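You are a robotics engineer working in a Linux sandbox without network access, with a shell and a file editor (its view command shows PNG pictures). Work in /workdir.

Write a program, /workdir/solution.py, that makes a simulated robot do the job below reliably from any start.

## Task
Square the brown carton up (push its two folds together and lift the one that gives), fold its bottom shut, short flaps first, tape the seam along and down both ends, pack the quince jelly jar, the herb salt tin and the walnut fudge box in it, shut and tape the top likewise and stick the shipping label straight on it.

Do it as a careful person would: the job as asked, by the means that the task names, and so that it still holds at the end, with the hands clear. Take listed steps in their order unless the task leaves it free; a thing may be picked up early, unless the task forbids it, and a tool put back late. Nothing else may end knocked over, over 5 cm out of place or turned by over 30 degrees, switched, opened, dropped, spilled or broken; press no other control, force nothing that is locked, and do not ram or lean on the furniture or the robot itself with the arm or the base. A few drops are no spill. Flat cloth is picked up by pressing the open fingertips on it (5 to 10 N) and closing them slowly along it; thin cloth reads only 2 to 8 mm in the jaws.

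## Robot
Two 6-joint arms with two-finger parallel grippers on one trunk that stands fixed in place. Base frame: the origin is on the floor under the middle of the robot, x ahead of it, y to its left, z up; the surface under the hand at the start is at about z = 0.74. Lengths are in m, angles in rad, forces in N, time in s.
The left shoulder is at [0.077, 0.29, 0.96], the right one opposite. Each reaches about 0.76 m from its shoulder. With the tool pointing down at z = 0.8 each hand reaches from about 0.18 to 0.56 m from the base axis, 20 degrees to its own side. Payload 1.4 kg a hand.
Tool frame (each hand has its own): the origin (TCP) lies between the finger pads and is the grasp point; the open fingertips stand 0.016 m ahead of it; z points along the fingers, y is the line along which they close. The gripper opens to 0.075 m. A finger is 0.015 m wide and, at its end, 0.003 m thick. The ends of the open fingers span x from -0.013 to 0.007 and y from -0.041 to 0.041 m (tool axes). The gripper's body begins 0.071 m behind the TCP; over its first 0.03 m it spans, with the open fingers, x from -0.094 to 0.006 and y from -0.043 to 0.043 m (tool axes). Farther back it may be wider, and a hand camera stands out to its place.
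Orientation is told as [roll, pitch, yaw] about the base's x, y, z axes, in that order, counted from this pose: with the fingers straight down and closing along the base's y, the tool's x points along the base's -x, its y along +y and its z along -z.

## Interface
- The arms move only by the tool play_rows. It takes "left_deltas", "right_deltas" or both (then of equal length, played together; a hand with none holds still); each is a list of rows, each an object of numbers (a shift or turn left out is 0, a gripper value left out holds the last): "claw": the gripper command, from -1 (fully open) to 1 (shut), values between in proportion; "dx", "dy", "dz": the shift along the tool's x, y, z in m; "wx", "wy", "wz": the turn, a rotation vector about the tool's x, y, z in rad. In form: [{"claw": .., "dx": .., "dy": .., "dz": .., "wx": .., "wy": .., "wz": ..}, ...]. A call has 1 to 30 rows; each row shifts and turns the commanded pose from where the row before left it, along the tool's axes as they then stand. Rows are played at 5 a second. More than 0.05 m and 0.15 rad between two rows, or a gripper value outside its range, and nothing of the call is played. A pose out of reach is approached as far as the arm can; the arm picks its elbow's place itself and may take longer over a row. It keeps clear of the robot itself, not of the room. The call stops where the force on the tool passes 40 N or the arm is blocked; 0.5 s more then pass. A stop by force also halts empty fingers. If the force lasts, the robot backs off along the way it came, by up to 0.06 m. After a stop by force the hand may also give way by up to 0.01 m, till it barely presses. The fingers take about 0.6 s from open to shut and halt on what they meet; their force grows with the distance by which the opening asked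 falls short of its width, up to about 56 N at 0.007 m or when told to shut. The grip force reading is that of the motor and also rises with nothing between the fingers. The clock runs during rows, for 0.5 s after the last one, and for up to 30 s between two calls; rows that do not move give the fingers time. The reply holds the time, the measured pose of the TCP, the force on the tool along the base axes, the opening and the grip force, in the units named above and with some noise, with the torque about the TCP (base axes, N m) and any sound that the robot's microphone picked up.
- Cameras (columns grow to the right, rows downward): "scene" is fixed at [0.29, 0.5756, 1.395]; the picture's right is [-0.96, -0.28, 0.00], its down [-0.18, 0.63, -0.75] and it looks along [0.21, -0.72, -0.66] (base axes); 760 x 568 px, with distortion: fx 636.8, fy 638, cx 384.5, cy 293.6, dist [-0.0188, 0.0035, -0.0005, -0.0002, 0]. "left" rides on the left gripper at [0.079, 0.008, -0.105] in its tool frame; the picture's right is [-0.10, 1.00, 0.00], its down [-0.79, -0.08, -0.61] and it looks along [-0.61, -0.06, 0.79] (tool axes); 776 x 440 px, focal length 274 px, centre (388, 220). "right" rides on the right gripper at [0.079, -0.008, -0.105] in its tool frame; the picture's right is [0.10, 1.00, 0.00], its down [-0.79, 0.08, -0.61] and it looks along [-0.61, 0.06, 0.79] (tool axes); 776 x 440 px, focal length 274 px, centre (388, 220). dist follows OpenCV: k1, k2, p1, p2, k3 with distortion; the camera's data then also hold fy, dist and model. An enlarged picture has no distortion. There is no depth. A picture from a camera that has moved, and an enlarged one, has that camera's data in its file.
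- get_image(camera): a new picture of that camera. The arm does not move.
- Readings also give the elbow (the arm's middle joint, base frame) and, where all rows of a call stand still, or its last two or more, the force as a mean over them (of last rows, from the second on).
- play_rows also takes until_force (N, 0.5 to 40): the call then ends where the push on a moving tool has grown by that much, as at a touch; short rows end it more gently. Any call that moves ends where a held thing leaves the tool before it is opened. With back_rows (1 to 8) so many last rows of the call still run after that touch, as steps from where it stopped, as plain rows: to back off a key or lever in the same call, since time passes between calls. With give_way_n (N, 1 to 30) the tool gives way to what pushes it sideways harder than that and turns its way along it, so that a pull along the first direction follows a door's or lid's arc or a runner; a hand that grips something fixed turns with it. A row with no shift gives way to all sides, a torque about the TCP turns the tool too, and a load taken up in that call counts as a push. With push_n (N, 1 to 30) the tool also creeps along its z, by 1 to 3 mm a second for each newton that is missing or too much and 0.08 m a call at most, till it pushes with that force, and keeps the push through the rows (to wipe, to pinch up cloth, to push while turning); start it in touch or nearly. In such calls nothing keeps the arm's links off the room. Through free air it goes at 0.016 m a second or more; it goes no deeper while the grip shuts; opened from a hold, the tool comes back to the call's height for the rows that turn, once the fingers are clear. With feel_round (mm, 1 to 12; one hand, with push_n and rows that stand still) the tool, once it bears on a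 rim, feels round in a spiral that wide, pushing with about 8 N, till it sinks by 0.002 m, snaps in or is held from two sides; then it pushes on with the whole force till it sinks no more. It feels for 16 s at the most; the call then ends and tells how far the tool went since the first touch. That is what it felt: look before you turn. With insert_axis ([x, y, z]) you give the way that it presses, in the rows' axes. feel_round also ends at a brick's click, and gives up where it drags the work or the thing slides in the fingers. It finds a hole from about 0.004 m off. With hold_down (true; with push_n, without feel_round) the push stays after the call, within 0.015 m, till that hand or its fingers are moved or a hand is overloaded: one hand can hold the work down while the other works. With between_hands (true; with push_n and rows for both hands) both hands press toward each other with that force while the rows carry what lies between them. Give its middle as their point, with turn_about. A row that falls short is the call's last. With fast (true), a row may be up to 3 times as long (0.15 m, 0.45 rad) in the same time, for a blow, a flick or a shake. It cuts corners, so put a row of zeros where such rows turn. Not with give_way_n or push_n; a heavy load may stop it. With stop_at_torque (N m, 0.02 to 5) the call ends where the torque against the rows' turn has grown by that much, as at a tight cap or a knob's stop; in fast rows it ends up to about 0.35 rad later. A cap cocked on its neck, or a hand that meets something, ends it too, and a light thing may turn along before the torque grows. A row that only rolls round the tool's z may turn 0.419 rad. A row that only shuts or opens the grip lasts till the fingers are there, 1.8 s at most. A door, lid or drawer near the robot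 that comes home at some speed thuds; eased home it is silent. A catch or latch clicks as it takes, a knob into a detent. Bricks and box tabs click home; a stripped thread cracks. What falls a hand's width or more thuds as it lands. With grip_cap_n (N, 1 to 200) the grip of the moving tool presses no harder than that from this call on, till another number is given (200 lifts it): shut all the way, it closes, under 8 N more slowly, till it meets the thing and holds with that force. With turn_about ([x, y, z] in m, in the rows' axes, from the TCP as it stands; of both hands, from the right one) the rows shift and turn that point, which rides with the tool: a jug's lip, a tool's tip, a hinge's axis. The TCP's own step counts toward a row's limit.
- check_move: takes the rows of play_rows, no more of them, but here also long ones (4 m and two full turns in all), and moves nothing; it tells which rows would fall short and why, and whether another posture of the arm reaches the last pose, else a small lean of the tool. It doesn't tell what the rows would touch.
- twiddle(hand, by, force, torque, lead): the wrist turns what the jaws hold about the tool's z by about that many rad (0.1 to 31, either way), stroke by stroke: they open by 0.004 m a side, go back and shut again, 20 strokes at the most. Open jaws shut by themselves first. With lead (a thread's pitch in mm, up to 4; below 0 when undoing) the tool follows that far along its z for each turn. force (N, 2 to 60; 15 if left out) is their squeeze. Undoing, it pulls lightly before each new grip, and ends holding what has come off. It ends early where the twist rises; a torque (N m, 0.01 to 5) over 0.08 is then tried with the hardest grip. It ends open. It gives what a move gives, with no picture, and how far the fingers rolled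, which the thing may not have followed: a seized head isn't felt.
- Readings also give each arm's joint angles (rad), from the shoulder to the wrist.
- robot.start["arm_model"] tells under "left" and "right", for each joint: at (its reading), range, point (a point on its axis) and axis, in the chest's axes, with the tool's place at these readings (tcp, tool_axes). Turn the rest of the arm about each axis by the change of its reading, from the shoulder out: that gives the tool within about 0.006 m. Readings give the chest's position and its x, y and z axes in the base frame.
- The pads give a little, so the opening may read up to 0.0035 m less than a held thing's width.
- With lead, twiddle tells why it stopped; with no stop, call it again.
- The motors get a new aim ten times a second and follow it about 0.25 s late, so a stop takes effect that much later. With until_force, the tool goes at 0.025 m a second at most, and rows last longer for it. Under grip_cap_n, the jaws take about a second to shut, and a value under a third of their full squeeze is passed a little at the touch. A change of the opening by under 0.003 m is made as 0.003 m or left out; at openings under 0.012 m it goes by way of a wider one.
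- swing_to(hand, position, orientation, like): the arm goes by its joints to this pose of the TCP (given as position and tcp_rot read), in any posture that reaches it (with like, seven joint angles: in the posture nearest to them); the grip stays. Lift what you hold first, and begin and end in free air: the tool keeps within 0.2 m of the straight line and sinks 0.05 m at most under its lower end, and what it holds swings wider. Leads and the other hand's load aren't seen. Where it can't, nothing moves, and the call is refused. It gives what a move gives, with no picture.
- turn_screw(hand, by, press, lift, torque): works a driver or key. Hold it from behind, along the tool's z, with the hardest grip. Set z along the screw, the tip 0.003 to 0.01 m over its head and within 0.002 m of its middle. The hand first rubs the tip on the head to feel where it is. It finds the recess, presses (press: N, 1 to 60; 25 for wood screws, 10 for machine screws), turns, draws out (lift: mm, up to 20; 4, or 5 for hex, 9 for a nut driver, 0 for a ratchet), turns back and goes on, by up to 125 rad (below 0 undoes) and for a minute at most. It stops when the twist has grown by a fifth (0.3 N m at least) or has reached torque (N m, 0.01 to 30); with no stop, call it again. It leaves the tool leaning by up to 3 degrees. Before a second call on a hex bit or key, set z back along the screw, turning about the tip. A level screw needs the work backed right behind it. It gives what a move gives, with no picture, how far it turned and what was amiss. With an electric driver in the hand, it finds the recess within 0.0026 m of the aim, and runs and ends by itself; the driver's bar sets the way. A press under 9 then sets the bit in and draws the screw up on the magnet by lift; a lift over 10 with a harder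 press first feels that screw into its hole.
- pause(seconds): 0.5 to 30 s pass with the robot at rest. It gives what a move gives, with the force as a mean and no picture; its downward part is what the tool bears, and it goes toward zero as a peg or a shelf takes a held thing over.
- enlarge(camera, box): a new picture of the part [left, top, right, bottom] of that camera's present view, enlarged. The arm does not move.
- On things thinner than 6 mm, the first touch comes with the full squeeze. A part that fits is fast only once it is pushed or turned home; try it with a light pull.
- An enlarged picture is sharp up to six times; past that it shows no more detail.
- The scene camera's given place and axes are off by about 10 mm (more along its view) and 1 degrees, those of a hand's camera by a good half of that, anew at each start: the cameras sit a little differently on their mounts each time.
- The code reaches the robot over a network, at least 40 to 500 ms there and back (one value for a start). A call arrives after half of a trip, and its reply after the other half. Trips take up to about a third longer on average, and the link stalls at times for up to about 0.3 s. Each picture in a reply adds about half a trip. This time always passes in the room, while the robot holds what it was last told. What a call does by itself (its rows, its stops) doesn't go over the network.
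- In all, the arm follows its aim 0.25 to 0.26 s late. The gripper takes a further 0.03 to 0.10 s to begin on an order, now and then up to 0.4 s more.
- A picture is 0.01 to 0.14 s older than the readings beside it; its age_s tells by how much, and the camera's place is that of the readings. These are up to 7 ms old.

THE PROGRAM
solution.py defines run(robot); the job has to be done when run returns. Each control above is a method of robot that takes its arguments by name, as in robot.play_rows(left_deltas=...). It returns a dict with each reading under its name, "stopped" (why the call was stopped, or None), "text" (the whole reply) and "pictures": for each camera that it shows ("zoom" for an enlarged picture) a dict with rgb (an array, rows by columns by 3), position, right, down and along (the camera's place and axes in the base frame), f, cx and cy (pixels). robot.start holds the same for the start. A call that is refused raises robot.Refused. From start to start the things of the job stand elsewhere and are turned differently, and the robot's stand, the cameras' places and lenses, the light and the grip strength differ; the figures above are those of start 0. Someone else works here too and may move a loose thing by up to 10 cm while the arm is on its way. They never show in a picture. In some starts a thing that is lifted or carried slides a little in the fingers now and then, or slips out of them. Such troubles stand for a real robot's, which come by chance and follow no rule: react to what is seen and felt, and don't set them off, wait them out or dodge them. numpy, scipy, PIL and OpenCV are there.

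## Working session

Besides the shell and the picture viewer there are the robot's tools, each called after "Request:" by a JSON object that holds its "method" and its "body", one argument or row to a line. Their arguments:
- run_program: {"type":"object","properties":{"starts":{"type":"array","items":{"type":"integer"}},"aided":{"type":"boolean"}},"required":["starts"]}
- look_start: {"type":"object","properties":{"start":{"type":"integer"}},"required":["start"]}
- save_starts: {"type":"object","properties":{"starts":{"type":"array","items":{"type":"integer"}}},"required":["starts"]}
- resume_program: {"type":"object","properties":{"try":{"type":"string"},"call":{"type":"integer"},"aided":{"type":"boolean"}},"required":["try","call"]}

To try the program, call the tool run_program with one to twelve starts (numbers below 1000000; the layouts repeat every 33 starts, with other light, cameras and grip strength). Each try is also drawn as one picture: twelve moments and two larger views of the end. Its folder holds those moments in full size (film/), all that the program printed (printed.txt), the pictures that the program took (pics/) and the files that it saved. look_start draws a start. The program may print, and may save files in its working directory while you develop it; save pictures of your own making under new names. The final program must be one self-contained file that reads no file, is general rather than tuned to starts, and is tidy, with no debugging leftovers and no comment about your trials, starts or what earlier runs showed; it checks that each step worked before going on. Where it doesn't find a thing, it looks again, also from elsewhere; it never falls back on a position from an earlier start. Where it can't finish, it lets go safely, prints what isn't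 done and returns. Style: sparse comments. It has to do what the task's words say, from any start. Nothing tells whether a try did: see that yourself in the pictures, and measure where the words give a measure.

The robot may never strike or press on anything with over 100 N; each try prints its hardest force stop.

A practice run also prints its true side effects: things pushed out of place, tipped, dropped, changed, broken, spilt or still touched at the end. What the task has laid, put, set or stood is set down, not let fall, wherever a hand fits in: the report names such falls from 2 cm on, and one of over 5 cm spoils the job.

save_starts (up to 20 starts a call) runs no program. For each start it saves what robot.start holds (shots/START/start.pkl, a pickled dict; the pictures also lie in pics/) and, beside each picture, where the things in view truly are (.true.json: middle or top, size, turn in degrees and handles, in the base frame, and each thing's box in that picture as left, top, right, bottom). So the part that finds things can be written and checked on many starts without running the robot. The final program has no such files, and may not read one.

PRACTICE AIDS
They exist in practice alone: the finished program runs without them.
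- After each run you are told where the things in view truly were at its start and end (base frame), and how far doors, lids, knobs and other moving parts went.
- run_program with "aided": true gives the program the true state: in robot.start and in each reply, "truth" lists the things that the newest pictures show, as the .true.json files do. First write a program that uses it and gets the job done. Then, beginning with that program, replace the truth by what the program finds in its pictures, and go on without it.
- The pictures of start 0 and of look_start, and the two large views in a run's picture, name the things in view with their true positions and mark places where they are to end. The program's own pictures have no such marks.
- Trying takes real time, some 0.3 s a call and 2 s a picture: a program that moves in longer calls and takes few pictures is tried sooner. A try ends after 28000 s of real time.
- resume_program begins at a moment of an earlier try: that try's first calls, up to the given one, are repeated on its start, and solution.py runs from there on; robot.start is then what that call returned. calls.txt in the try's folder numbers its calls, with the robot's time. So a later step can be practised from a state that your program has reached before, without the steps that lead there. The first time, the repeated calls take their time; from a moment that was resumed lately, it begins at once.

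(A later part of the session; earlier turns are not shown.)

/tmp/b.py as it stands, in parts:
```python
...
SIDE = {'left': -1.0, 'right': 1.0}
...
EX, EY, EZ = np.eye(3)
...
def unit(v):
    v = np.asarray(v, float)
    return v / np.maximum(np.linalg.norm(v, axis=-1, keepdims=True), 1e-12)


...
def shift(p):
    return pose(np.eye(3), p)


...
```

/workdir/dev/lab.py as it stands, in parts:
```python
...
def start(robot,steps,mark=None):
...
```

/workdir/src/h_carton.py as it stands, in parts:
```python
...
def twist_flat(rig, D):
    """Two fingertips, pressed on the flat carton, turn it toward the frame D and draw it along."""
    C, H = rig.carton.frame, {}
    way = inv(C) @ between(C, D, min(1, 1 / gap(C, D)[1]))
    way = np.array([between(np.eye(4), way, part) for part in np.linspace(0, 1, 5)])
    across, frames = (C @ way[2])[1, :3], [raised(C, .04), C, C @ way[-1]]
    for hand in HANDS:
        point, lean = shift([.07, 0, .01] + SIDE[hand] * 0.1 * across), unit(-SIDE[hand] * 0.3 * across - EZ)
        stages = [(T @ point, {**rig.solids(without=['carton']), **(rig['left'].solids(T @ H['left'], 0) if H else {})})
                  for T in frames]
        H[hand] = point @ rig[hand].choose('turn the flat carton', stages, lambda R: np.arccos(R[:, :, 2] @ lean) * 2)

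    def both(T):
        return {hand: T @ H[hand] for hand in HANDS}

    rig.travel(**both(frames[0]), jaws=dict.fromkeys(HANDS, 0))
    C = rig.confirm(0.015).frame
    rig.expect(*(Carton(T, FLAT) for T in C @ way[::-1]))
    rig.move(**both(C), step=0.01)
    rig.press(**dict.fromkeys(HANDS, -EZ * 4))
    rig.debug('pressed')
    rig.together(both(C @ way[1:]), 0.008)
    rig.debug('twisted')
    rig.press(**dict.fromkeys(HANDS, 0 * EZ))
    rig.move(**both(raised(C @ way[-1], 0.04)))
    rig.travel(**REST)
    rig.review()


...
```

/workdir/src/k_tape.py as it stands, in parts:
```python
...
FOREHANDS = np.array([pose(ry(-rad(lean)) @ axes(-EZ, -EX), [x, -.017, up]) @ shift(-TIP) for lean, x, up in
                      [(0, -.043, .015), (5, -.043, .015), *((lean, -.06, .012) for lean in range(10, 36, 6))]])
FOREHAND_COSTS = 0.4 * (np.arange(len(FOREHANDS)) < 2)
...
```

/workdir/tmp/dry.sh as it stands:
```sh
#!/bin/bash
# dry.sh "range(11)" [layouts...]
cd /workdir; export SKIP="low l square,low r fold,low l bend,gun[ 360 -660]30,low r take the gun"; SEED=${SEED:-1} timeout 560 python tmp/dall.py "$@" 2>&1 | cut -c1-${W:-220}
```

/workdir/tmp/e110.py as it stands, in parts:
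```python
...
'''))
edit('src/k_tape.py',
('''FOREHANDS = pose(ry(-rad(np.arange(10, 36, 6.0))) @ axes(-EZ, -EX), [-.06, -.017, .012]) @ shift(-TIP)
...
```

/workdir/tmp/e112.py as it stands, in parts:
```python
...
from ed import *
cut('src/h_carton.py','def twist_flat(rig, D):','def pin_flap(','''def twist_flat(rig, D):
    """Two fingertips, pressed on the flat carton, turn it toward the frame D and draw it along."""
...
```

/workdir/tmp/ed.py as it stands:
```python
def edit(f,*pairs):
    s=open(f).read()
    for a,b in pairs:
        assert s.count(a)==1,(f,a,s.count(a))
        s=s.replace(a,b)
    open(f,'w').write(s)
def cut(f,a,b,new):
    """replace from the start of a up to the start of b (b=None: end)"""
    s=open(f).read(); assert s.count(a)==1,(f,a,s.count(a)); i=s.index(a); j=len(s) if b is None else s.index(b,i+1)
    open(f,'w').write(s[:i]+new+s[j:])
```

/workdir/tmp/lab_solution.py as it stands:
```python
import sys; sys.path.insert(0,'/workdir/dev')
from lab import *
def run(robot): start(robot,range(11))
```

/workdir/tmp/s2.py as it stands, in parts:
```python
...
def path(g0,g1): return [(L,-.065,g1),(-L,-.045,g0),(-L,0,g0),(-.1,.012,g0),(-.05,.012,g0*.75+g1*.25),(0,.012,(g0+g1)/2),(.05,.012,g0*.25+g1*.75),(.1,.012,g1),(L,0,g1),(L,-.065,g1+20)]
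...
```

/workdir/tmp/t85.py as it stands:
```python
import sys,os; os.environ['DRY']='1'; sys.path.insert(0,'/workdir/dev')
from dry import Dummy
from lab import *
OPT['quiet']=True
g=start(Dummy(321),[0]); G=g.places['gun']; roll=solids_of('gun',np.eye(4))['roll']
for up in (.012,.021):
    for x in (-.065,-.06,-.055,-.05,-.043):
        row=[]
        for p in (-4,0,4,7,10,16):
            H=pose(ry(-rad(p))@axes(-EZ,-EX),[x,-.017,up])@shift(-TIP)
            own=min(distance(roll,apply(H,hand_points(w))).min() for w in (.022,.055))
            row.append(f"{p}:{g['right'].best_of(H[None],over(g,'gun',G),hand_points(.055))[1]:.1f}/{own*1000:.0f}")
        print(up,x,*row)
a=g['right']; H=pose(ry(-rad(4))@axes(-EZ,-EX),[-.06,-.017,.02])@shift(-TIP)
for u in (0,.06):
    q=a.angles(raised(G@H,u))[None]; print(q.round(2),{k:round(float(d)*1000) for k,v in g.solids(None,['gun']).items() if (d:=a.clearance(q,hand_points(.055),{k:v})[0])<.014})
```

```bash
cd /workdir && python - <<'E'
import sys; sys.path.insert(0,'tmp')
from ed import *
edit('src/h_carton.py',("point, lean = shift([.07, 0, .01] + SIDE[hand] * 0.1 * across), unit(-SIDE[hand] * 0.3 * across - EZ)",
 "point, lean = shift([.07, 0, .01] - SIDE[hand] * 0.1 * across), unit(SIDE[hand] * 0.3 * across - EZ)"))
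edit('src/k_tape.py',("[(0, -.043, .015), (5, -.043, .015), *((lean, -.06, .012) for lean in range(10, 36, 6))]])","[(0, -.06, .021), (-3, -.06, .021), *((lean, -.06, .012) for lean in range(10, 36, 6))]])"))
E
grep -n "SIDE *=" src/*.py; W=900 tmp/dry.sh "range(11)" 321; python tmp/t85.py
```

```text
src/a_geom.py:12:SIDE = {'left': -1.0, 'right': 1.0}
src/f_survey.py:3:ASIDE = {hand: fk(hand, np.array([-.7, -.3, 1.9, 1.1, 1.57, 0])) for hand in HANDS}
321 (29s,799s): off [ 3 -1] [-4  1]; gun[ 240 -520]0; twist to[ 401 -138]-114; low r turn the carton over: m=0.23; box[330 -20]; jar[330 -20]; tin[330 -20]; CLOSE sweep 278 {'r:others 1': -4}; CLOSE roll_on 127 {'r:others 1': -1}
0.012 -0.065 -4:0.0/-2 0:-0.0/1 4:-0.4/4 7:-0.7/6 10:-1.2/9 16:-1.9/15
0.012 -0.06 -4:0.0/-7 0:-0.0/-4 4:-0.2/-1 7:-0.6/1 10:-0.9/4 16:-1.6/11
0.012 -0.055 -4:0.2/-8 0:0.2/-5 4:0.1/-2 7:-0.3/0 10:-0.7/2 16:-1.4/7
0.012 -0.05 -4:0.6/-8 0:0.6/-5 4:0.4/-2 7:-0.0/-0 10:-0.4/2 16:-1.1/6
0.012 -0.043 -4:1.0/-14 0:1.0/-11 4:0.7/-9 7:0.3/-7 10:-0.0/-5 16:-0.7/-1
0.021 -0.065 -4:0.6/1 0:0.1/4 4:-0.4/8 7:-0.7/11 10:-1.0/14 16:-1.6/21
0.021 -0.06 -4:0.8/1 0:0.4/4 4:-0.1/7 7:-0.4/9 10:-0.7/12 16:-1.6/16
0.021 -0.055 -4:0.8/-2 0:0.6/1 4:0.2/3 7:-0.2/5 10:-0.5/7 16:-1.4/12
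0.021 -0.05 -4:1.0/-7 0:0.9/-4 4:0.4/-2 7:0.0/-0 10:-0.4/2 16:-1.1/7
0.021 -0.043 -4:1.0/-8 0:1.0/-5 4:0.8/-2 7:0.3/-1 10:-0.0/1 16:-0.7/4
[[-0.3   0.15  2.59  0.34  1.61  0.57]] {'slab': -1, 'told slab': 4, "carton ('right', 'top')": 14, "carton ('back', 'top')": 8}
[[-0.3  -0.06  2.48  0.66  1.61  0.57]] {}
```

```bash
cd /workdir && sed -n 1,175p src/j_pack.py; grep -n "gun" src/d_things.py
```

```text
# ---------------------------------------------------------------- loose things

# For each: its width in the jaws, their opening, their squeeze, its weight and its centre of mass.
GRIPS = {'box': (.05, OPEN, 12, 1.2, (0, 0, .018)), 'jar': (.054, OPEN, 25, 2.2, (0, 0, .037)),
         'tin': (.052, OPEN, 20, 1.2, (0, 0, .03)), 'gun': (.022, .055, 200, 4.5, (.02, 0, .029))}
# For each good: its place on the carton's floor, its lean toward the middle, the tool's pitch, and the grip's place.
STOWAGE = {'box': ((0, -.038), -20, -5, .01), 'jar': ((0, .034), 12, 5, .007), 'tin': ((.067, .03), 12, 0, .007)}
FLOOR = 2 * CARD + 0.0005
SPARE = np.c_[tuple(grid(np.arange(.27, .55, .02), np.arange(0, .42, .02)))]


def over(rig, name, G):
    return [(raised(G, up), rig.solids(None, [name])) for up in (0, .06)]


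def note_hold(arm, name, H):
    weight, centre = GRIPS[name][3:]
    arm.carry(apply(inv(H), points_of(name)), weight, apply(inv(H), centre), (name, H))


def take(rig, hand, name, holds, cost=0.0):
    """Grips a thing with the best of the holds. Returns the hold as it came out, with the thing amid the jaws."""
    arm, (width, jaws, squeeze, *_) = rig[hand], GRIPS[name]
    for _ in range(5):
        before = rig.places[name]
        roll = np.abs(arm.angles(before @ holds)[:, 5]) * 0.05
        H = holds[arm.select(f'take the {name}', holds, over(rig, name, before), hand_points(jaws), cost + roll)]
        rig.travel(**{hand: raised(before @ H, 0.065)}, jaws={hand: jaws})
        G = rig.see(name, hand)
        need(lies(G) == lies(before), f'the {name} has tipped over')
        if (np.array(gap(G, before)) > [0.02, 0.2]).any():
            continue
        rig.move(**{hand: [raised(G @ H, 0.045), G @ H]}, step=0.02)
        if arm.now()[2, 3] < arm.aim[2, 3] + 0.011:
            rig.settle(hand)
            rig.grip(hand, 0, grip_cap_n=squeeze)
        if abs(arm.width - width) < 0.006:
            off = inv(G @ H) @ arm.now()
            note_hold(arm, name, H @ pose(ry(logr(off[:3, :3])[1]), off[:3, 3] * [1, 0, 1]))
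            del rig.things[name]
            return arm.held[1]
        let_go(rig, hand, jaws)
        rig.move(**{hand: raised(G @ H, 0.065)})
    raise Failed(f'the {name} could not be gripped')


def lift_up(rig, hand):
    name, H = rig[hand].held
    rig.move(**{hand: raised(rig.places[name] @ H, 0.03)}, step=0.02)
    return H


def pick_up(rig, hand, name, holds, cost=0.0):
    take(rig, hand, name, holds, cost)
    return lift_up(rig, hand)


def let_go(rig, hand, width):
    rig[hand].carry()
    rig[hand].point = TIP
    rig.grip(hand, width, 4, grip_cap_n=200)


def put_down(rig, hand, G):
    name, H = rig[hand].held
    rig.travel(**{hand: raised(G @ H, 0.03)})
    rig.move(**{hand: raised(G @ H, 0.004)}, step=0.012)
    rig[hand].carry()
    rig.note(name, G)
    rig.move(**{hand: raised(G @ H, -0.001)}, step=0.005)
    let_go(rig, hand, GRIPS[name][1])
    rig.move(**{hand: raised(G @ H, 0.065)})
    rig.see(name, hand)


def holds_on(name, pitches, along=0.007):
    """The tool's poses on a good, with the fingertips a little under its top, and the pitch of each."""
    yaw, pitch = grid((0, 180) if name == 'box' else range(0, 360, 15), pitches)
    R = rz(rad(yaw)) @ ry(rad(pitch)) @ axes(-EZ, EX)
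    depth = 0.018 if name == 'box' else 0.023
    return pose(R, rz(rad(yaw)) @ EX * along + EZ * (GOODS[name][2] - depth)) @ shift(-TIP), pitch


def holds_across(yaw, pitch):
    """The tool's poses on a round good that lies, and the pitch of each."""
    return pose(ry(-rad(pitch)) @ rz(rad(yaw)) @ axes(-EZ, EX), EZ * 0.032) @ shift(EZ * 0.01 - TIP), pitch


def mover_of(G):
    return 'left' if G[1, 3] > -0.12 else 'right'


def ways_to_stand(name, G):
    """The holds by which a good can be taken from G and stood elsewhere, and their pitches."""
    if lies(G):
        return holds_across(*np.array([(0, 0, 180, 180), (35, 40, 50, 55)]))
    return holds_on(name, range(-45, 36, 10))


def ease_of(rig, name, G):
    return rig[mover_of(G)].best_of(ways_to_stand(name, G)[0], over(rig, name, G), hand_points(OPEN))[1]


def relocate(rig, name, holds, pitch, posture, spots, cost, suits):
    """Takes a good to the cheapest free spot that suits, and sets it down there in the given posture."""
    hand = mover_of(rig.places[name])
    radius, P = np.hypot(*GOODS[name][:2]) / 2, np.c_[spots, np.full(len(spots), TABLE + 0.015)]
    cost = cost + 8 * np.maximum(0, radius + 0.035 - rig.room(P, [name]))
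    inside = rig.on_table(P)
    spots = spots[inside > 0.036][np.argsort((cost + 5 * np.maximum(0, 0.055 - inside))[inside > 0.036])][:60]
    need(len(spots), f'there is no room for the {name}')
    arm, turns = rig[hand], pose(rz(rad(np.arange(0, 360, 10)))) @ posture
    reach = np.mean([arm.solve(planar(*spot, 0) @ turns[::3, None] @ holds)[1] > 0.3 for spot in spots[:20]], (0, 1))
    rig.travel(**{other_of(hand): REST[other_of(hand)]})
    H = pick_up(rig, hand, name, holds, abs(abs(pitch) - 20) * .008 - reach)
    for spot in spots:
        G = planar(*spot, 0)
        q, margin = arm.solve(G @ turns @ H)
        good = (rig.room(apply(G @ turns, points_of(name)), [name]).min(1) > 0.015) & (margin > 0.15)
        good[good] = [suits(G @ turn) for turn in turns[good]]
        k, merit = arm.best_of(turns @ H, over(rig, name, G), hand_points(OPEN), abs(q[:, 5]) * 0.1 + ~good)
        if merit > 0.5 and good[k]:
            put_down(rig, hand, G @ turns[k])
            return
    raise Failed(f'there is no room for the {name}')


def move_good(rig, name, spots, cost, suits=lambda G: True):
    """Stands a good elsewhere. One that lies the wrong way for that is first turned round."""
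    G = rig.places[name]
    if lies(G) and ease_of(rig, name, G) < 0.3:
        holds, pitch = holds_across(*grid((0, 180), (75, 90, 105, 120)))
        relocate(rig, name, holds, pitch - 70, LYING['lying ' + name], SPARE,
                 np.linalg.norm(SPARE - G[:2, 3], axis=1), lambda G: ease_of(rig, name, G) > 0.7)
    relocate(rig, name, *ways_to_stand(name, rig.places[name]), np.eye(4), spots, cost, suits)


def move_away(rig, name, points, room):
    away = np.linalg.norm(SPARE[:, None] - points[:, :2], axis=2).min(1)
    near = np.linalg.norm(SPARE - rig.places[name][:2, 3], axis=1)
    move_good(rig, name, SPARE, near + 10 * np.maximum(0, room - away))


def make_room(rig, flat, sliding, passing=()):
    """Moves the goods that stand where the carton or the left hand will pass."""
    half = Carton(flat, rad(45))
    states = [*passing, Carton(flat, FLAT), Carton(flat, rad(105)), *plan_standing(rig, half)[3],
              *(standing(*SQUARED, rad(angle)) for angle in (90, 140)), standing(*TURNED)]
    hand = [flat @ on_strip(-.145, 0) @ plan_opening(rig, flat)[0]]
    if sliding:
        hold = shift(-EX * .01) @ plan_slide(rig, rig.carton.frame, flat)[0]['left']
        hand += [rig.carton.frame @ hold, flat @ hold]
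    swept = np.vstack([*(state.points() for state in states), *apply(np.array(hand), hand_points(0))])
    for name in sorted(GOODS, key=lambda name: -rig.places[name][1, 3]):
        low = swept[swept[:, 2] < TABLE + GOODS[name][2] + 0.03]
        if distance(rig.things[name][''], low).min() < 0.025:
            move_away(rig, name, low, 0.05 + GOODS[name][0] / 2)


def unblock(rig, name):
    """Moves the neighbours that leave the hand no good way to take a good."""
    G = rig.places[name]
    gaps = {other: gap(rig.places[other], G)[0] for other in GOODS if other != name and other in rig.places}
    for other in sorted(gaps, key=gaps.get):
        if gaps[other] < 0.17 and ease_of(rig, name, G) < 0.45:
            move_away(rig, other, G[None, :3, 3], 0.19)


def stow(rig, name):
    """The right hand sets a good down in the carton, leaning so that the hand stays clear of the walls."""
    (x, y), lean, pitch, along = STOWAGE[name]
    holds = holds_on(name, [pitch], along)[0]

    def in_reach(G):
        return rig['right'].best_of(holds, over(rig, name, G), hand_points(OPEN))[1] > 0.6
87:    if name == 'gun':
101:    if name == 'gun':
```

```bash
cd /workdir && cat > solution.py <<'E'
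import sys; sys.path.insert(0,'/workdir/dev')
from lab import *
def run(robot): start(robot,range(3))
E
sed -n 80,112p src/d_things.py
```

```text
def lies(T):
    return T[2, 2] < 0.5


def solids_of(name, T):
    """The solids of a loose thing that stands at T; those of the label are its stand's."""
    if name == 'gun':
        return {'roll': cylinder(T @ shift([.037, .0075, 0]), .0545, 0, .058),
                'roller': cylinder(T @ shift(ROLLER * [1, 1, 0]), .012, 0, .056),
                'blade': box(T, [.09, -.045, 0], [.135, -.022, .056]),
                'handle': box(T, [-.1535, -.028, .014], [-.03, -.006, .044])}
    if name == 'label':
        return {'post': box(T, [-.004, -.024, 0], [.07, .024, .074]),
                'plate': box(T, [-.022, -.021, .068], [.065, .021, .074]),
                'foot': box(T, [-.0225, -.045, 0], [.0825, .045, .017])}
    x, y, z = GOODS[name]
    return {'': box(T, [-x / 2, -y / 2, 0], [x / 2, y / 2, z]) if name == 'box' else cylinder(T, x / 2, 0, z)}


def points_of(name):
    if name == 'gun':
        return np.vstack([rings([.037, .0075], .0545, (0, .029, .058), 16), rings(ROLLER, .012, (0, .029, .056), 8),
                          shell([-.1535, -.028, .014], [-.03, -.006, .044], .025)])
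    x, y, z = GOODS[name]
    return shell([-x / 2, -y / 2, 0], [x / 2, y / 2, z], .02) if name == 'box' else rings([0, 0], x / 2, (0, z / 2, z))
```

Request:
{"method": "run_program", "body": {
  "starts": [24,57],
  "aided": true
}}

```text
start 24: the program ran to its end; ended at 265 s after 153 calls; force stops 0; side effects: none; picture: runs/111_start24/film.png
truly, at the start (base frame, m): brown carton middle [0.422, -0.152, 0.742], turned -168.0 degrees; quince jelly jar middle [0.589, 0.059, 0.777], turned -100.0 degrees; brown carton inside top [0.412, -0.106, 0.816], turned -168.0 degrees; herb salt tin middle [0.676, 0.151, 0.77], turned -144.0 degrees; walnut fudge box middle [0.57, 0.179, 0.758], turned -122.0 degrees; shipping label middle [0.685, -0.024, 0.815], turned -156.0 degrees; brown carton back wall middle [0.281, -0.183, 0.751], turned to 178.0 degrees (shut 90.0, open 0.0); brown carton back bottom flap middle [0.261, -0.094, 0.751], turned to 0.0 degrees (shut 90.0, open 0.0); brown carton right bottom flap middle [0.23, -0.105, 0.744], turned to 0.0 degrees (shut 90.0, open 0.0); brown carton back top flap middle [0.3, -0.271, 0.751], turned to 0.1 degrees (shut 90.0, open 0.0); brown carton front bottom flap middle [0.403, -0.064, 0.742], turned to 0.0 degrees (shut 90.0, open 0.0); brown carton left wall middle [0.454, -0.145, 0.749], turned to 2.0 degrees (shut 90.0, open 0.0); brown carton left bottom flap middle [0.436, -0.061, 0.749], turned to 0.0 degrees (shut 90.0, open 0.0); brown carton front top flap middle [0.441, -0.24, 0.742], turned to 0.1 degrees (shut 90.0, open 0.0); brown carton left top flap middle [0.472, -0.229, 0.749], turned to 0.0 degrees (shut 90.0, open 0.0); red tape gun middle [0.295, -0.372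, 0.769], turned -51.0 degrees
truly, at the end (base frame, m): brown carton middle [0.483, -0.122, 0.866], turned 122.0 degrees; quince jelly jar middle [0.589, 0.059, 0.777], turned -100.0 degrees; brown carton inside top [0.42, -0.162, 0.914], turned 122.0 degrees; herb salt tin middle [0.676, 0.151, 0.77], turned -144.0 degrees; walnut fudge box middle [0.57, 0.179, 0.758], turned -122.0 degrees; shipping label middle [0.685, -0.024, 0.815], turned -156.0 degrees; brown carton back bottom flap middle [0.352, -0.199, 0.956], turned to -5.5 degrees (shut 90.0, open 0.0); brown carton front bottom flap middle [0.486, -0.12, 0.956], turned to -5.9 degrees (shut 90.0, open 0.0); brown carton right bottom flap middle [0.362, -0.07, 0.953], turned to 0.6 degrees (shut 90.0, open 0.0); brown carton left bottom flap middle [0.476, -0.25, 0.953], turned to -0.3 degrees (shut 90.0, open 0.0); brown carton right wall middle [0.362, -0.07, 0.866], turned to 87.6 degrees (shut 90.0, open 0.0); brown carton back wall middle [0.355, -0.197, 0.866], turned to 92.4 degrees (shut 90.0, open 0.0); brown carton left wall middle [0.476, -0.25, 0.866], turned to 87.6 degrees (shut 90.0, open 0.0); brown carton right top flap middle [0.362, -0.07, 0.78], turned to 0.7 degrees (shut 90.0, open 0.0); brown carton front top flap middle [0.483, -0.123, 0.776], turned to 0.5 degrees (shut 90.0, open 0.0); brown carton back top flap middle [0.354, -0.197, 0.776], turned to -0.3 degrees (shut 90.0, open 0.0)
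truly, parts that move: brown carton back wall turns from 90 (shut) to 0 (open) degrees: 178 at the start, 45 to 178 on the way, 92.4 at the end; brown carton back bottom flap turns from 90 (shut) to 0 (open) degrees: 0 at the start, -16.9 to 1.9 on the way, -5.5 at the end; brown carton right bottom flap turns from 90 (shut) to 0 (open) degrees: 0 at the start, 0 to 2.5 on the way, 0.6 at the end; brown carton back top flap turns from 90 (shut) to 0 (open) degrees: 0.1 at the start, -0.3 to 0.8 on the way, -0.3 at the end; brown carton front bottom flap turns from 90 (shut) to 0 (open) degrees: 0 at the start, -17.2 to 2.7 on the way, -5.9 at the end; brown carton left wall turns from 90 (shut) to 0 (open) degrees: 2 at the start, 2 to 135 on the way, 87.6 at the end; brown carton left bottom flap turns from 90 (shut) to 0 (open) degrees: 0 at the start, -0.3 to 0.5 on the way, -0.3 at the end; brown carton front top flap turns from 90 (shut) to 0 (open) degrees: 0.1 at the start, 0.1 to 2.7 on the way, 0.5 at the end

start 57: the program ran to its end; ended at 342 s after 157 calls; force stops 0; side effects: none; picture: runs/111_start57/film.png
truly, at the start (base frame, m): brown carton middle [0.422, -0.152, 0.742], turned -168.0 degrees; quince jelly jar middle [0.589, 0.059, 0.777], turned -100.0 degrees; brown carton inside top [0.412, -0.106, 0.816], turned -168.0 degrees; herb salt tin middle [0.676, 0.151, 0.77], turned -144.0 degrees; walnut fudge box middle [0.57, 0.179, 0.758], turned -122.0 degrees; shipping label middle [0.685, -0.024, 0.815], turned -156.0 degrees; brown carton back wall middle [0.281, -0.183, 0.751], turned to 178.0 degrees (shut 90.0, open 0.0); brown carton back bottom flap middle [0.261, -0.094, 0.751], turned to 0.0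 degrees (shut 90.0, open 0.0); brown carton right bottom flap middle [0.23, -0.105, 0.744], turned to 0.0 degrees (shut 90.0, open 0.0); brown carton back top flap middle [0.3, -0.271, 0.751], turned to 0.1 degrees (shut 90.0, open 0.0); brown carton front bottom flap middle [0.403, -0.064, 0.742], turned to 0.0 degrees (shut 90.0, open 0.0); brown carton left wall middle [0.454, -0.145, 0.749], turned to 2.0 degrees (shut 90.0, open 0.0); brown carton left bottom flap middle [0.436, -0.061, 0.749], turned to 0.0 degrees (shut 90.0, open 0.0); brown carton front top flap middle [0.441, -0.24, 0.742], turned to 0.1 degrees (shut 90.0, open 0.0); brown carton left top flap middle [0.472, -0.229, 0.749], turned to 0.0 degrees (shut 90.0, open 0.0); red tape gun middle [0.295, -0.372, 0.769], turned -51.0 degrees
truly, at the end (base frame, m): brown carton middle [0.481, -0.122, 0.866], turned 122.0 degrees; quince jelly jar middle [0.589, 0.059, 0.777], turned -100.0 degrees; brown carton inside top [0.417, -0.161, 0.914], turned 122.0 degrees; herb salt tin middle [0.676, 0.151, 0.77], turned -144.0 degrees; walnut fudge box middle [0.57, 0.179, 0.758], turned -122.0 degrees; shipping label middle [0.685, -0.024, 0.815], turned -156.0 degrees; brown carton back bottom flap middle [0.35, -0.201, 0.956], turned to -6.1 degrees (shut 90.0, open 0.0); brown carton front bottom flap middle [0.484, -0.12, 0.956], turned to -6.5 degrees (shut 90.0, open 0.0); brown carton right bottom flap middle [0.361, -0.07, 0.953], turned to 0.3 degrees (shut 90.0, open 0.0); brown carton left bottom flap middle [0.473, -0.252, 0.953], turned to -0.7 degrees (shut 90.0, open 0.0); brown carton right wall middle [0.361, -0.07, 0.866], turned to 89.5 degrees (shut 90.0, open 0.0); brown carton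 back wall middle [0.353, -0.199, 0.866], turned to 90.5 degrees (shut 90.0, open 0.0); brown carton left wall middle [0.473, -0.252, 0.866], turned to 89.5 degrees (shut 90.0, open 0.0); brown carton right top flap middle [0.361, -0.07, 0.78], turned to 0.7 degrees (shut 90.0, open 0.0); brown carton front top flap middle [0.48, -0.122, 0.776], turned to 0.5 degrees (shut 90.0, open 0.0); brown carton back top flap middle [0.353, -0.199, 0.776], turned to -0.0 degrees (shut 90.0, open 0.0)
truly, parts that move: brown carton back wall turns from 90 (shut) to 0 (open) degrees: 178 at the start, 45 to 178 on the way, 90.5 at the end; brown carton back bottom flap turns from 90 (shut) to 0 (open) degrees: 0 at the start, -17.1 to 3 on the way, -6.1 at the end; brown carton right bottom flap turns from 90 (shut) to 0 (open) degrees: 0 at the start, 0 to 1.6 on the way, 0.3 at the end; brown carton back top flap turns from 90 (shut) to 0 (open) degrees: 0.1 at the start, -0.1 to 0.7 on the way, -0 at the end; brown carton front bottom flap turns from 90 (shut) to 0 (open) degrees: 0 at the start, -17.5 to 4.1 on the way, -6.5 at the end; brown carton left wall turns from 90 (shut) to 0 (open) degrees: 2 at the start, 2 to 135 on the way, 89.5 at the end; brown carton left bottom flap turns from 90 (shut) to 0 (open) degrees: 0 at the start, -0.7 to 0.5 on the way, -0.7 at the end; brown carton front top flap turns from 90 (shut) to 0 (open) degrees: 0.1 at the start, 0.1 to 2.1 on the way, 0.5 at the end
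```

```bash
cd /workdir && cut -c1-230 runs/111_start24/log.txt | head -90; echo; cut -c1-200 runs/111_start57/log.txt | grep -E "HITCH|BAD|SHORT|stopped|FAILED|thud|snap|MARK|twist|pressed|truth|gun"
```

```text
  cal 0.54 0.31 [-0.   2.  -0.1 -1.3  0.9  1.6] [  0   2   1  -7 -22] [-0.   0.8  0.1 -1.2 -1.3  2.2] [  0  -2   4  -8 -12] flat [ 420 -153] -167.0 off [-2 -1] 0.6
  found box [ 2 -1] jar [-2 -2] tin [-1 -1] gun [0 1] label [-3 -4] table [-169 -461] -44.0 1.3 2
MARK s0 call 45
[47 112s] take gun at [ 296 -377] moved [ 1 -4] err [ 1.  -2.6] 0.3 tilt 0 1
[58 129s] put_down gun at [ 259 -575] moved [-1  5] err [-2.6  0.7] 0.2 tilt 0 1
MARK s1 call 58
[62 136s] twist_flat? [ 349 -169  746] yaw=-167 up=0.00 wall=2.0  | err=[-0.6 -0.3 -0.3] rot=[ 0.1  0.  -0.4] wall+0.0  slr:0.86/0.9 
[65 141s] (pressed) [ 349 -169  747] yaw=-167 up=0.00 wall=2.0  l:[  7 -78  11] e=[ 0 -1  3] r:[139  76  15] e=[ 4 -1  5]
[67 146s] (twisted) [ 390 -169  746] yaw=-122 up=0.00 wall=2.0  l:[  7 -79  10] e=[-8 -2  1] r:[139  75  14] e=[ 20 -19   4]
[73 153s] twist_flat [ 392 -169  746] yaw=-121 up=0.00 wall=2.0  | err=[ 0.4 -0.1 -0.4] rot=[ 0.1  0.1 -0.3] wall+0.0  slr:0.66/1.0 
MARK half call 73
[77 161s] open_up? [ 392 -169  746] yaw=-121 up=0.00 wall=2.0  | err=[-0.9  0.7 -0.3] rot=[0.  0.1 0.1] wall+0.0  slr:0.91/1.0 
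[82 167s] (pin -0.1270 -0.0009) [ 392 -169  746] yaw=-121 up=0.00 wall=2.0  l:[  27 -126    6] e=[5 3 2] r:[256 -75  40] e=[ 0 -2  1]
[87 173s] (touch) [ 394 -169  746] yaw=-121 up=0.00 wall=2.0  l:[  26 -126    6] e=[3 4 2] r:[259 -75  11] e=[ 9 -2  7]
[89 176s] (18 0.0089 0.0053) [ 405 -158  762] yaw=-120 up=0.00 wall=14.7  l:[  29 -126    6] e=[-4  7  2] r:[254 -76  41] e=[ 2  5 -2]
[91 178s] (36 0.0100 0.0089) [ 408 -150  782] yaw=-120 up=0.04 wall=30.4  l:[  29 -126    9] e=[-6  8  2] r:[238 -75  79] e=[ 9  3 -1]
[93 179s] (58 0.0101 0.0139) [ 415 -135  802] yaw=-120 up=0.05 wall=50.0  l:[  29 -126   10] e=[-6  8  2] r:[205 -75 118] e=[15  1  6]
[95 182s] (103 0.0100 0.0180) [444 -85 817] yaw=-120 up=0.04 wall=98.5  l:[  29 -126    9] e=[-6  8  2] r:[ 92 -76 148] e=[-1 -1 18]
[97 185s] (eased) [ 414 -144  791] yaw=-120 up=0.00 wall=41.1  l:[  29 -126    6] e=[-6  8  2] r:[234 -82 147] e=[1 0 0]
[100 188s] (unpinned) [ 414 -145  791] yaw=-119 up=0.00 wall=40.7  l:[  32 -161   39] e=[ 0  1 -1] r:[233 -84 148] e=[ 2 -1  0]
[104 192s] open_up [ 414 -145  791] yaw=-119 up=0.00 wall=40.7  | err=[-0.   0.3  1.4] rot=[-0.   0.  -0.5] wall+1.5  slr:0.66/2.0 
MARK half call 104
[108 200s] stand_up? [ 414 -145  791] yaw=-119 up=-0.00 wall=40.7  | err=[-0.1 -1.4 -0.1] rot=[-0.  -0.  -0.4] wall-0.1 fb-6 slr:0.70/1.6 
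  TEXT 110 stopped in row 5 (right hand): the held thing left the tool; the commanded pose is now the measured one
[115 215s] (stood) [ 427 -149  875] yaw=156 up=-0.99 wall=50.0  l:[ 361 -317  132] e=[0 1 3] r:[-25  57  47] e=[-5 -6 11]
[117 218s] (let go) [ 422 -135  867] yaw=158 up=-1.00 wall=49.7  l:[ 328 -296  193] e=[-1  1  3] r:[-40  81  34] e=[-4 -1 -3]
[121 219s] stand_up [ 421 -138  866] yaw=156 up=-1.00 wall=49.7  | err=[-0.5 -1.2  0.1] rot=[-0.   0.   0.1] wall-0.8  slr:0.57/2.6 
MARK stood call 121
[125 225s] square_up? [ 421 -138  866] yaw=156 up=-1.00 wall=49.7  | err=[-0.2 -0.1  0.1] rot=[ 0.   0.  -0.1] wall-0.2  slr:0.76/2.3 
[131 239s] (sheared) [ 417 -155  870] yaw=126 up=-1.00 wall=134.5 bb=-14 fb=-15 l:[ 54 -64  33] e=[ -8 -11  -3] r:[-54  60  32] e=[10 15 -7]
[137 244s] square_up [ 417 -162  866] yaw=123 up=-1.00 wall=82.6 bb=-5 fb=-6 | err=[-0.6  1.2  0.1] rot=[ 0.   0.  -0.5] wall+0.4  slr:0.79/2.2 
[141 247s] square_up? [ 417 -162  866] yaw=123 up=-1.00 wall=82.6 bb=-5 fb=-6 | err=[-1.1  1.   0.1] rot=[ 0.   0.  -0.9] wall+0.3  slr:0.83/2.1 
[147 259s] (sheared) [ 415 -154  870] yaw=128 up=-1.00 wall=135.0 bb=-16 fb=-14 l:[ 79 -64  34] e=[-8 -9 -3] r:[-52  62  33] e=[11 12 -5]
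[153 264s] square_up [ 417 -161  866] yaw=123 up=-1.00 wall=87.6 bb=-6 fb=-6 | err=[-0.7  1.4  0.1] rot=[ 0.   0.  -0.5] wall+0.4  slr:0.81/2.1 
MARK s2 call 153

  found box [1 0] jar [-1 -1] tin [1 0] gun [0 2] label [-1 -2] table [-160 -452] -44.0 1.29 3
MARK s0 call 45
[47 137s] take gun at [ 296 -374] moved [-1 -4] err [-1.  -2.1] -0.1 tilt 0 1
[59 160s] put_down gun at [ 260 -577] moved [0 3] err [-2.9 -2.4] -0.8 tilt 0 1
MARK s1 call 59
[63 168s] twist_flat? [ 351 -167  746] yaw=-167 up=0.00 wall=2.0  | err=[-1.5  0.3 -0.3] rot=[ 0.1  0.  -0.3] wall+0.0  slr:0.84/0.9 
[66 175s] (pressed) [ 351 -167  746] yaw=-167 up=0.00 wall=2.0  l:[  9 -78  13] e=[1 0 3] r:[139  76  15] e=[ 4 -1  6]
[68 181s] (twisted) [ 393 -166  746] yaw=-123 up=0.00 wall=2.0  l:[ 10 -79  12] e=[-7 -2  2] r:[139  74  14] e=[ 20 -20   4]
[74 189s] twist_flat [ 397 -166  746] yaw=-119 up=0.00 wall=2.0  | err=[-0.8  0.5 -0.4] rot=[ 0.1  0.1 -0.4] wall+0.0  slr:0.65/0.9 
MARK half call 74
MARK half call 108
MARK stood call 124
  SHORT 136 square_up next_step left hand out of reach, approached as far as the arm can
MARK s2 call 157
```

View /workdir/runs/111_start57/film.png

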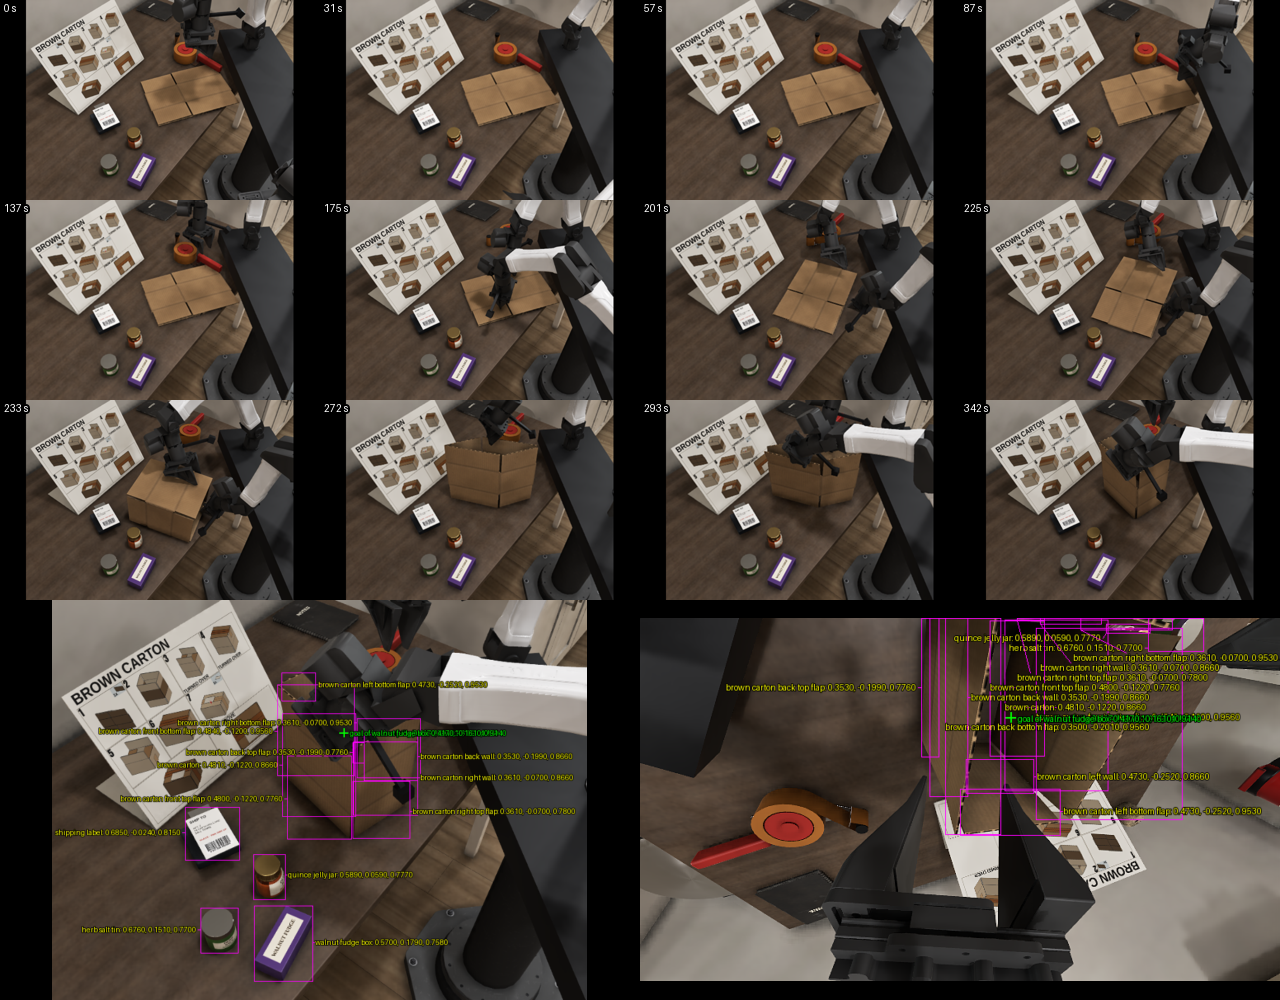

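```bash
cd /workdir && cp tmp/lab_solution.py solution.py && cp -r src tmp/src_bak20
```

```text
(no output)
```

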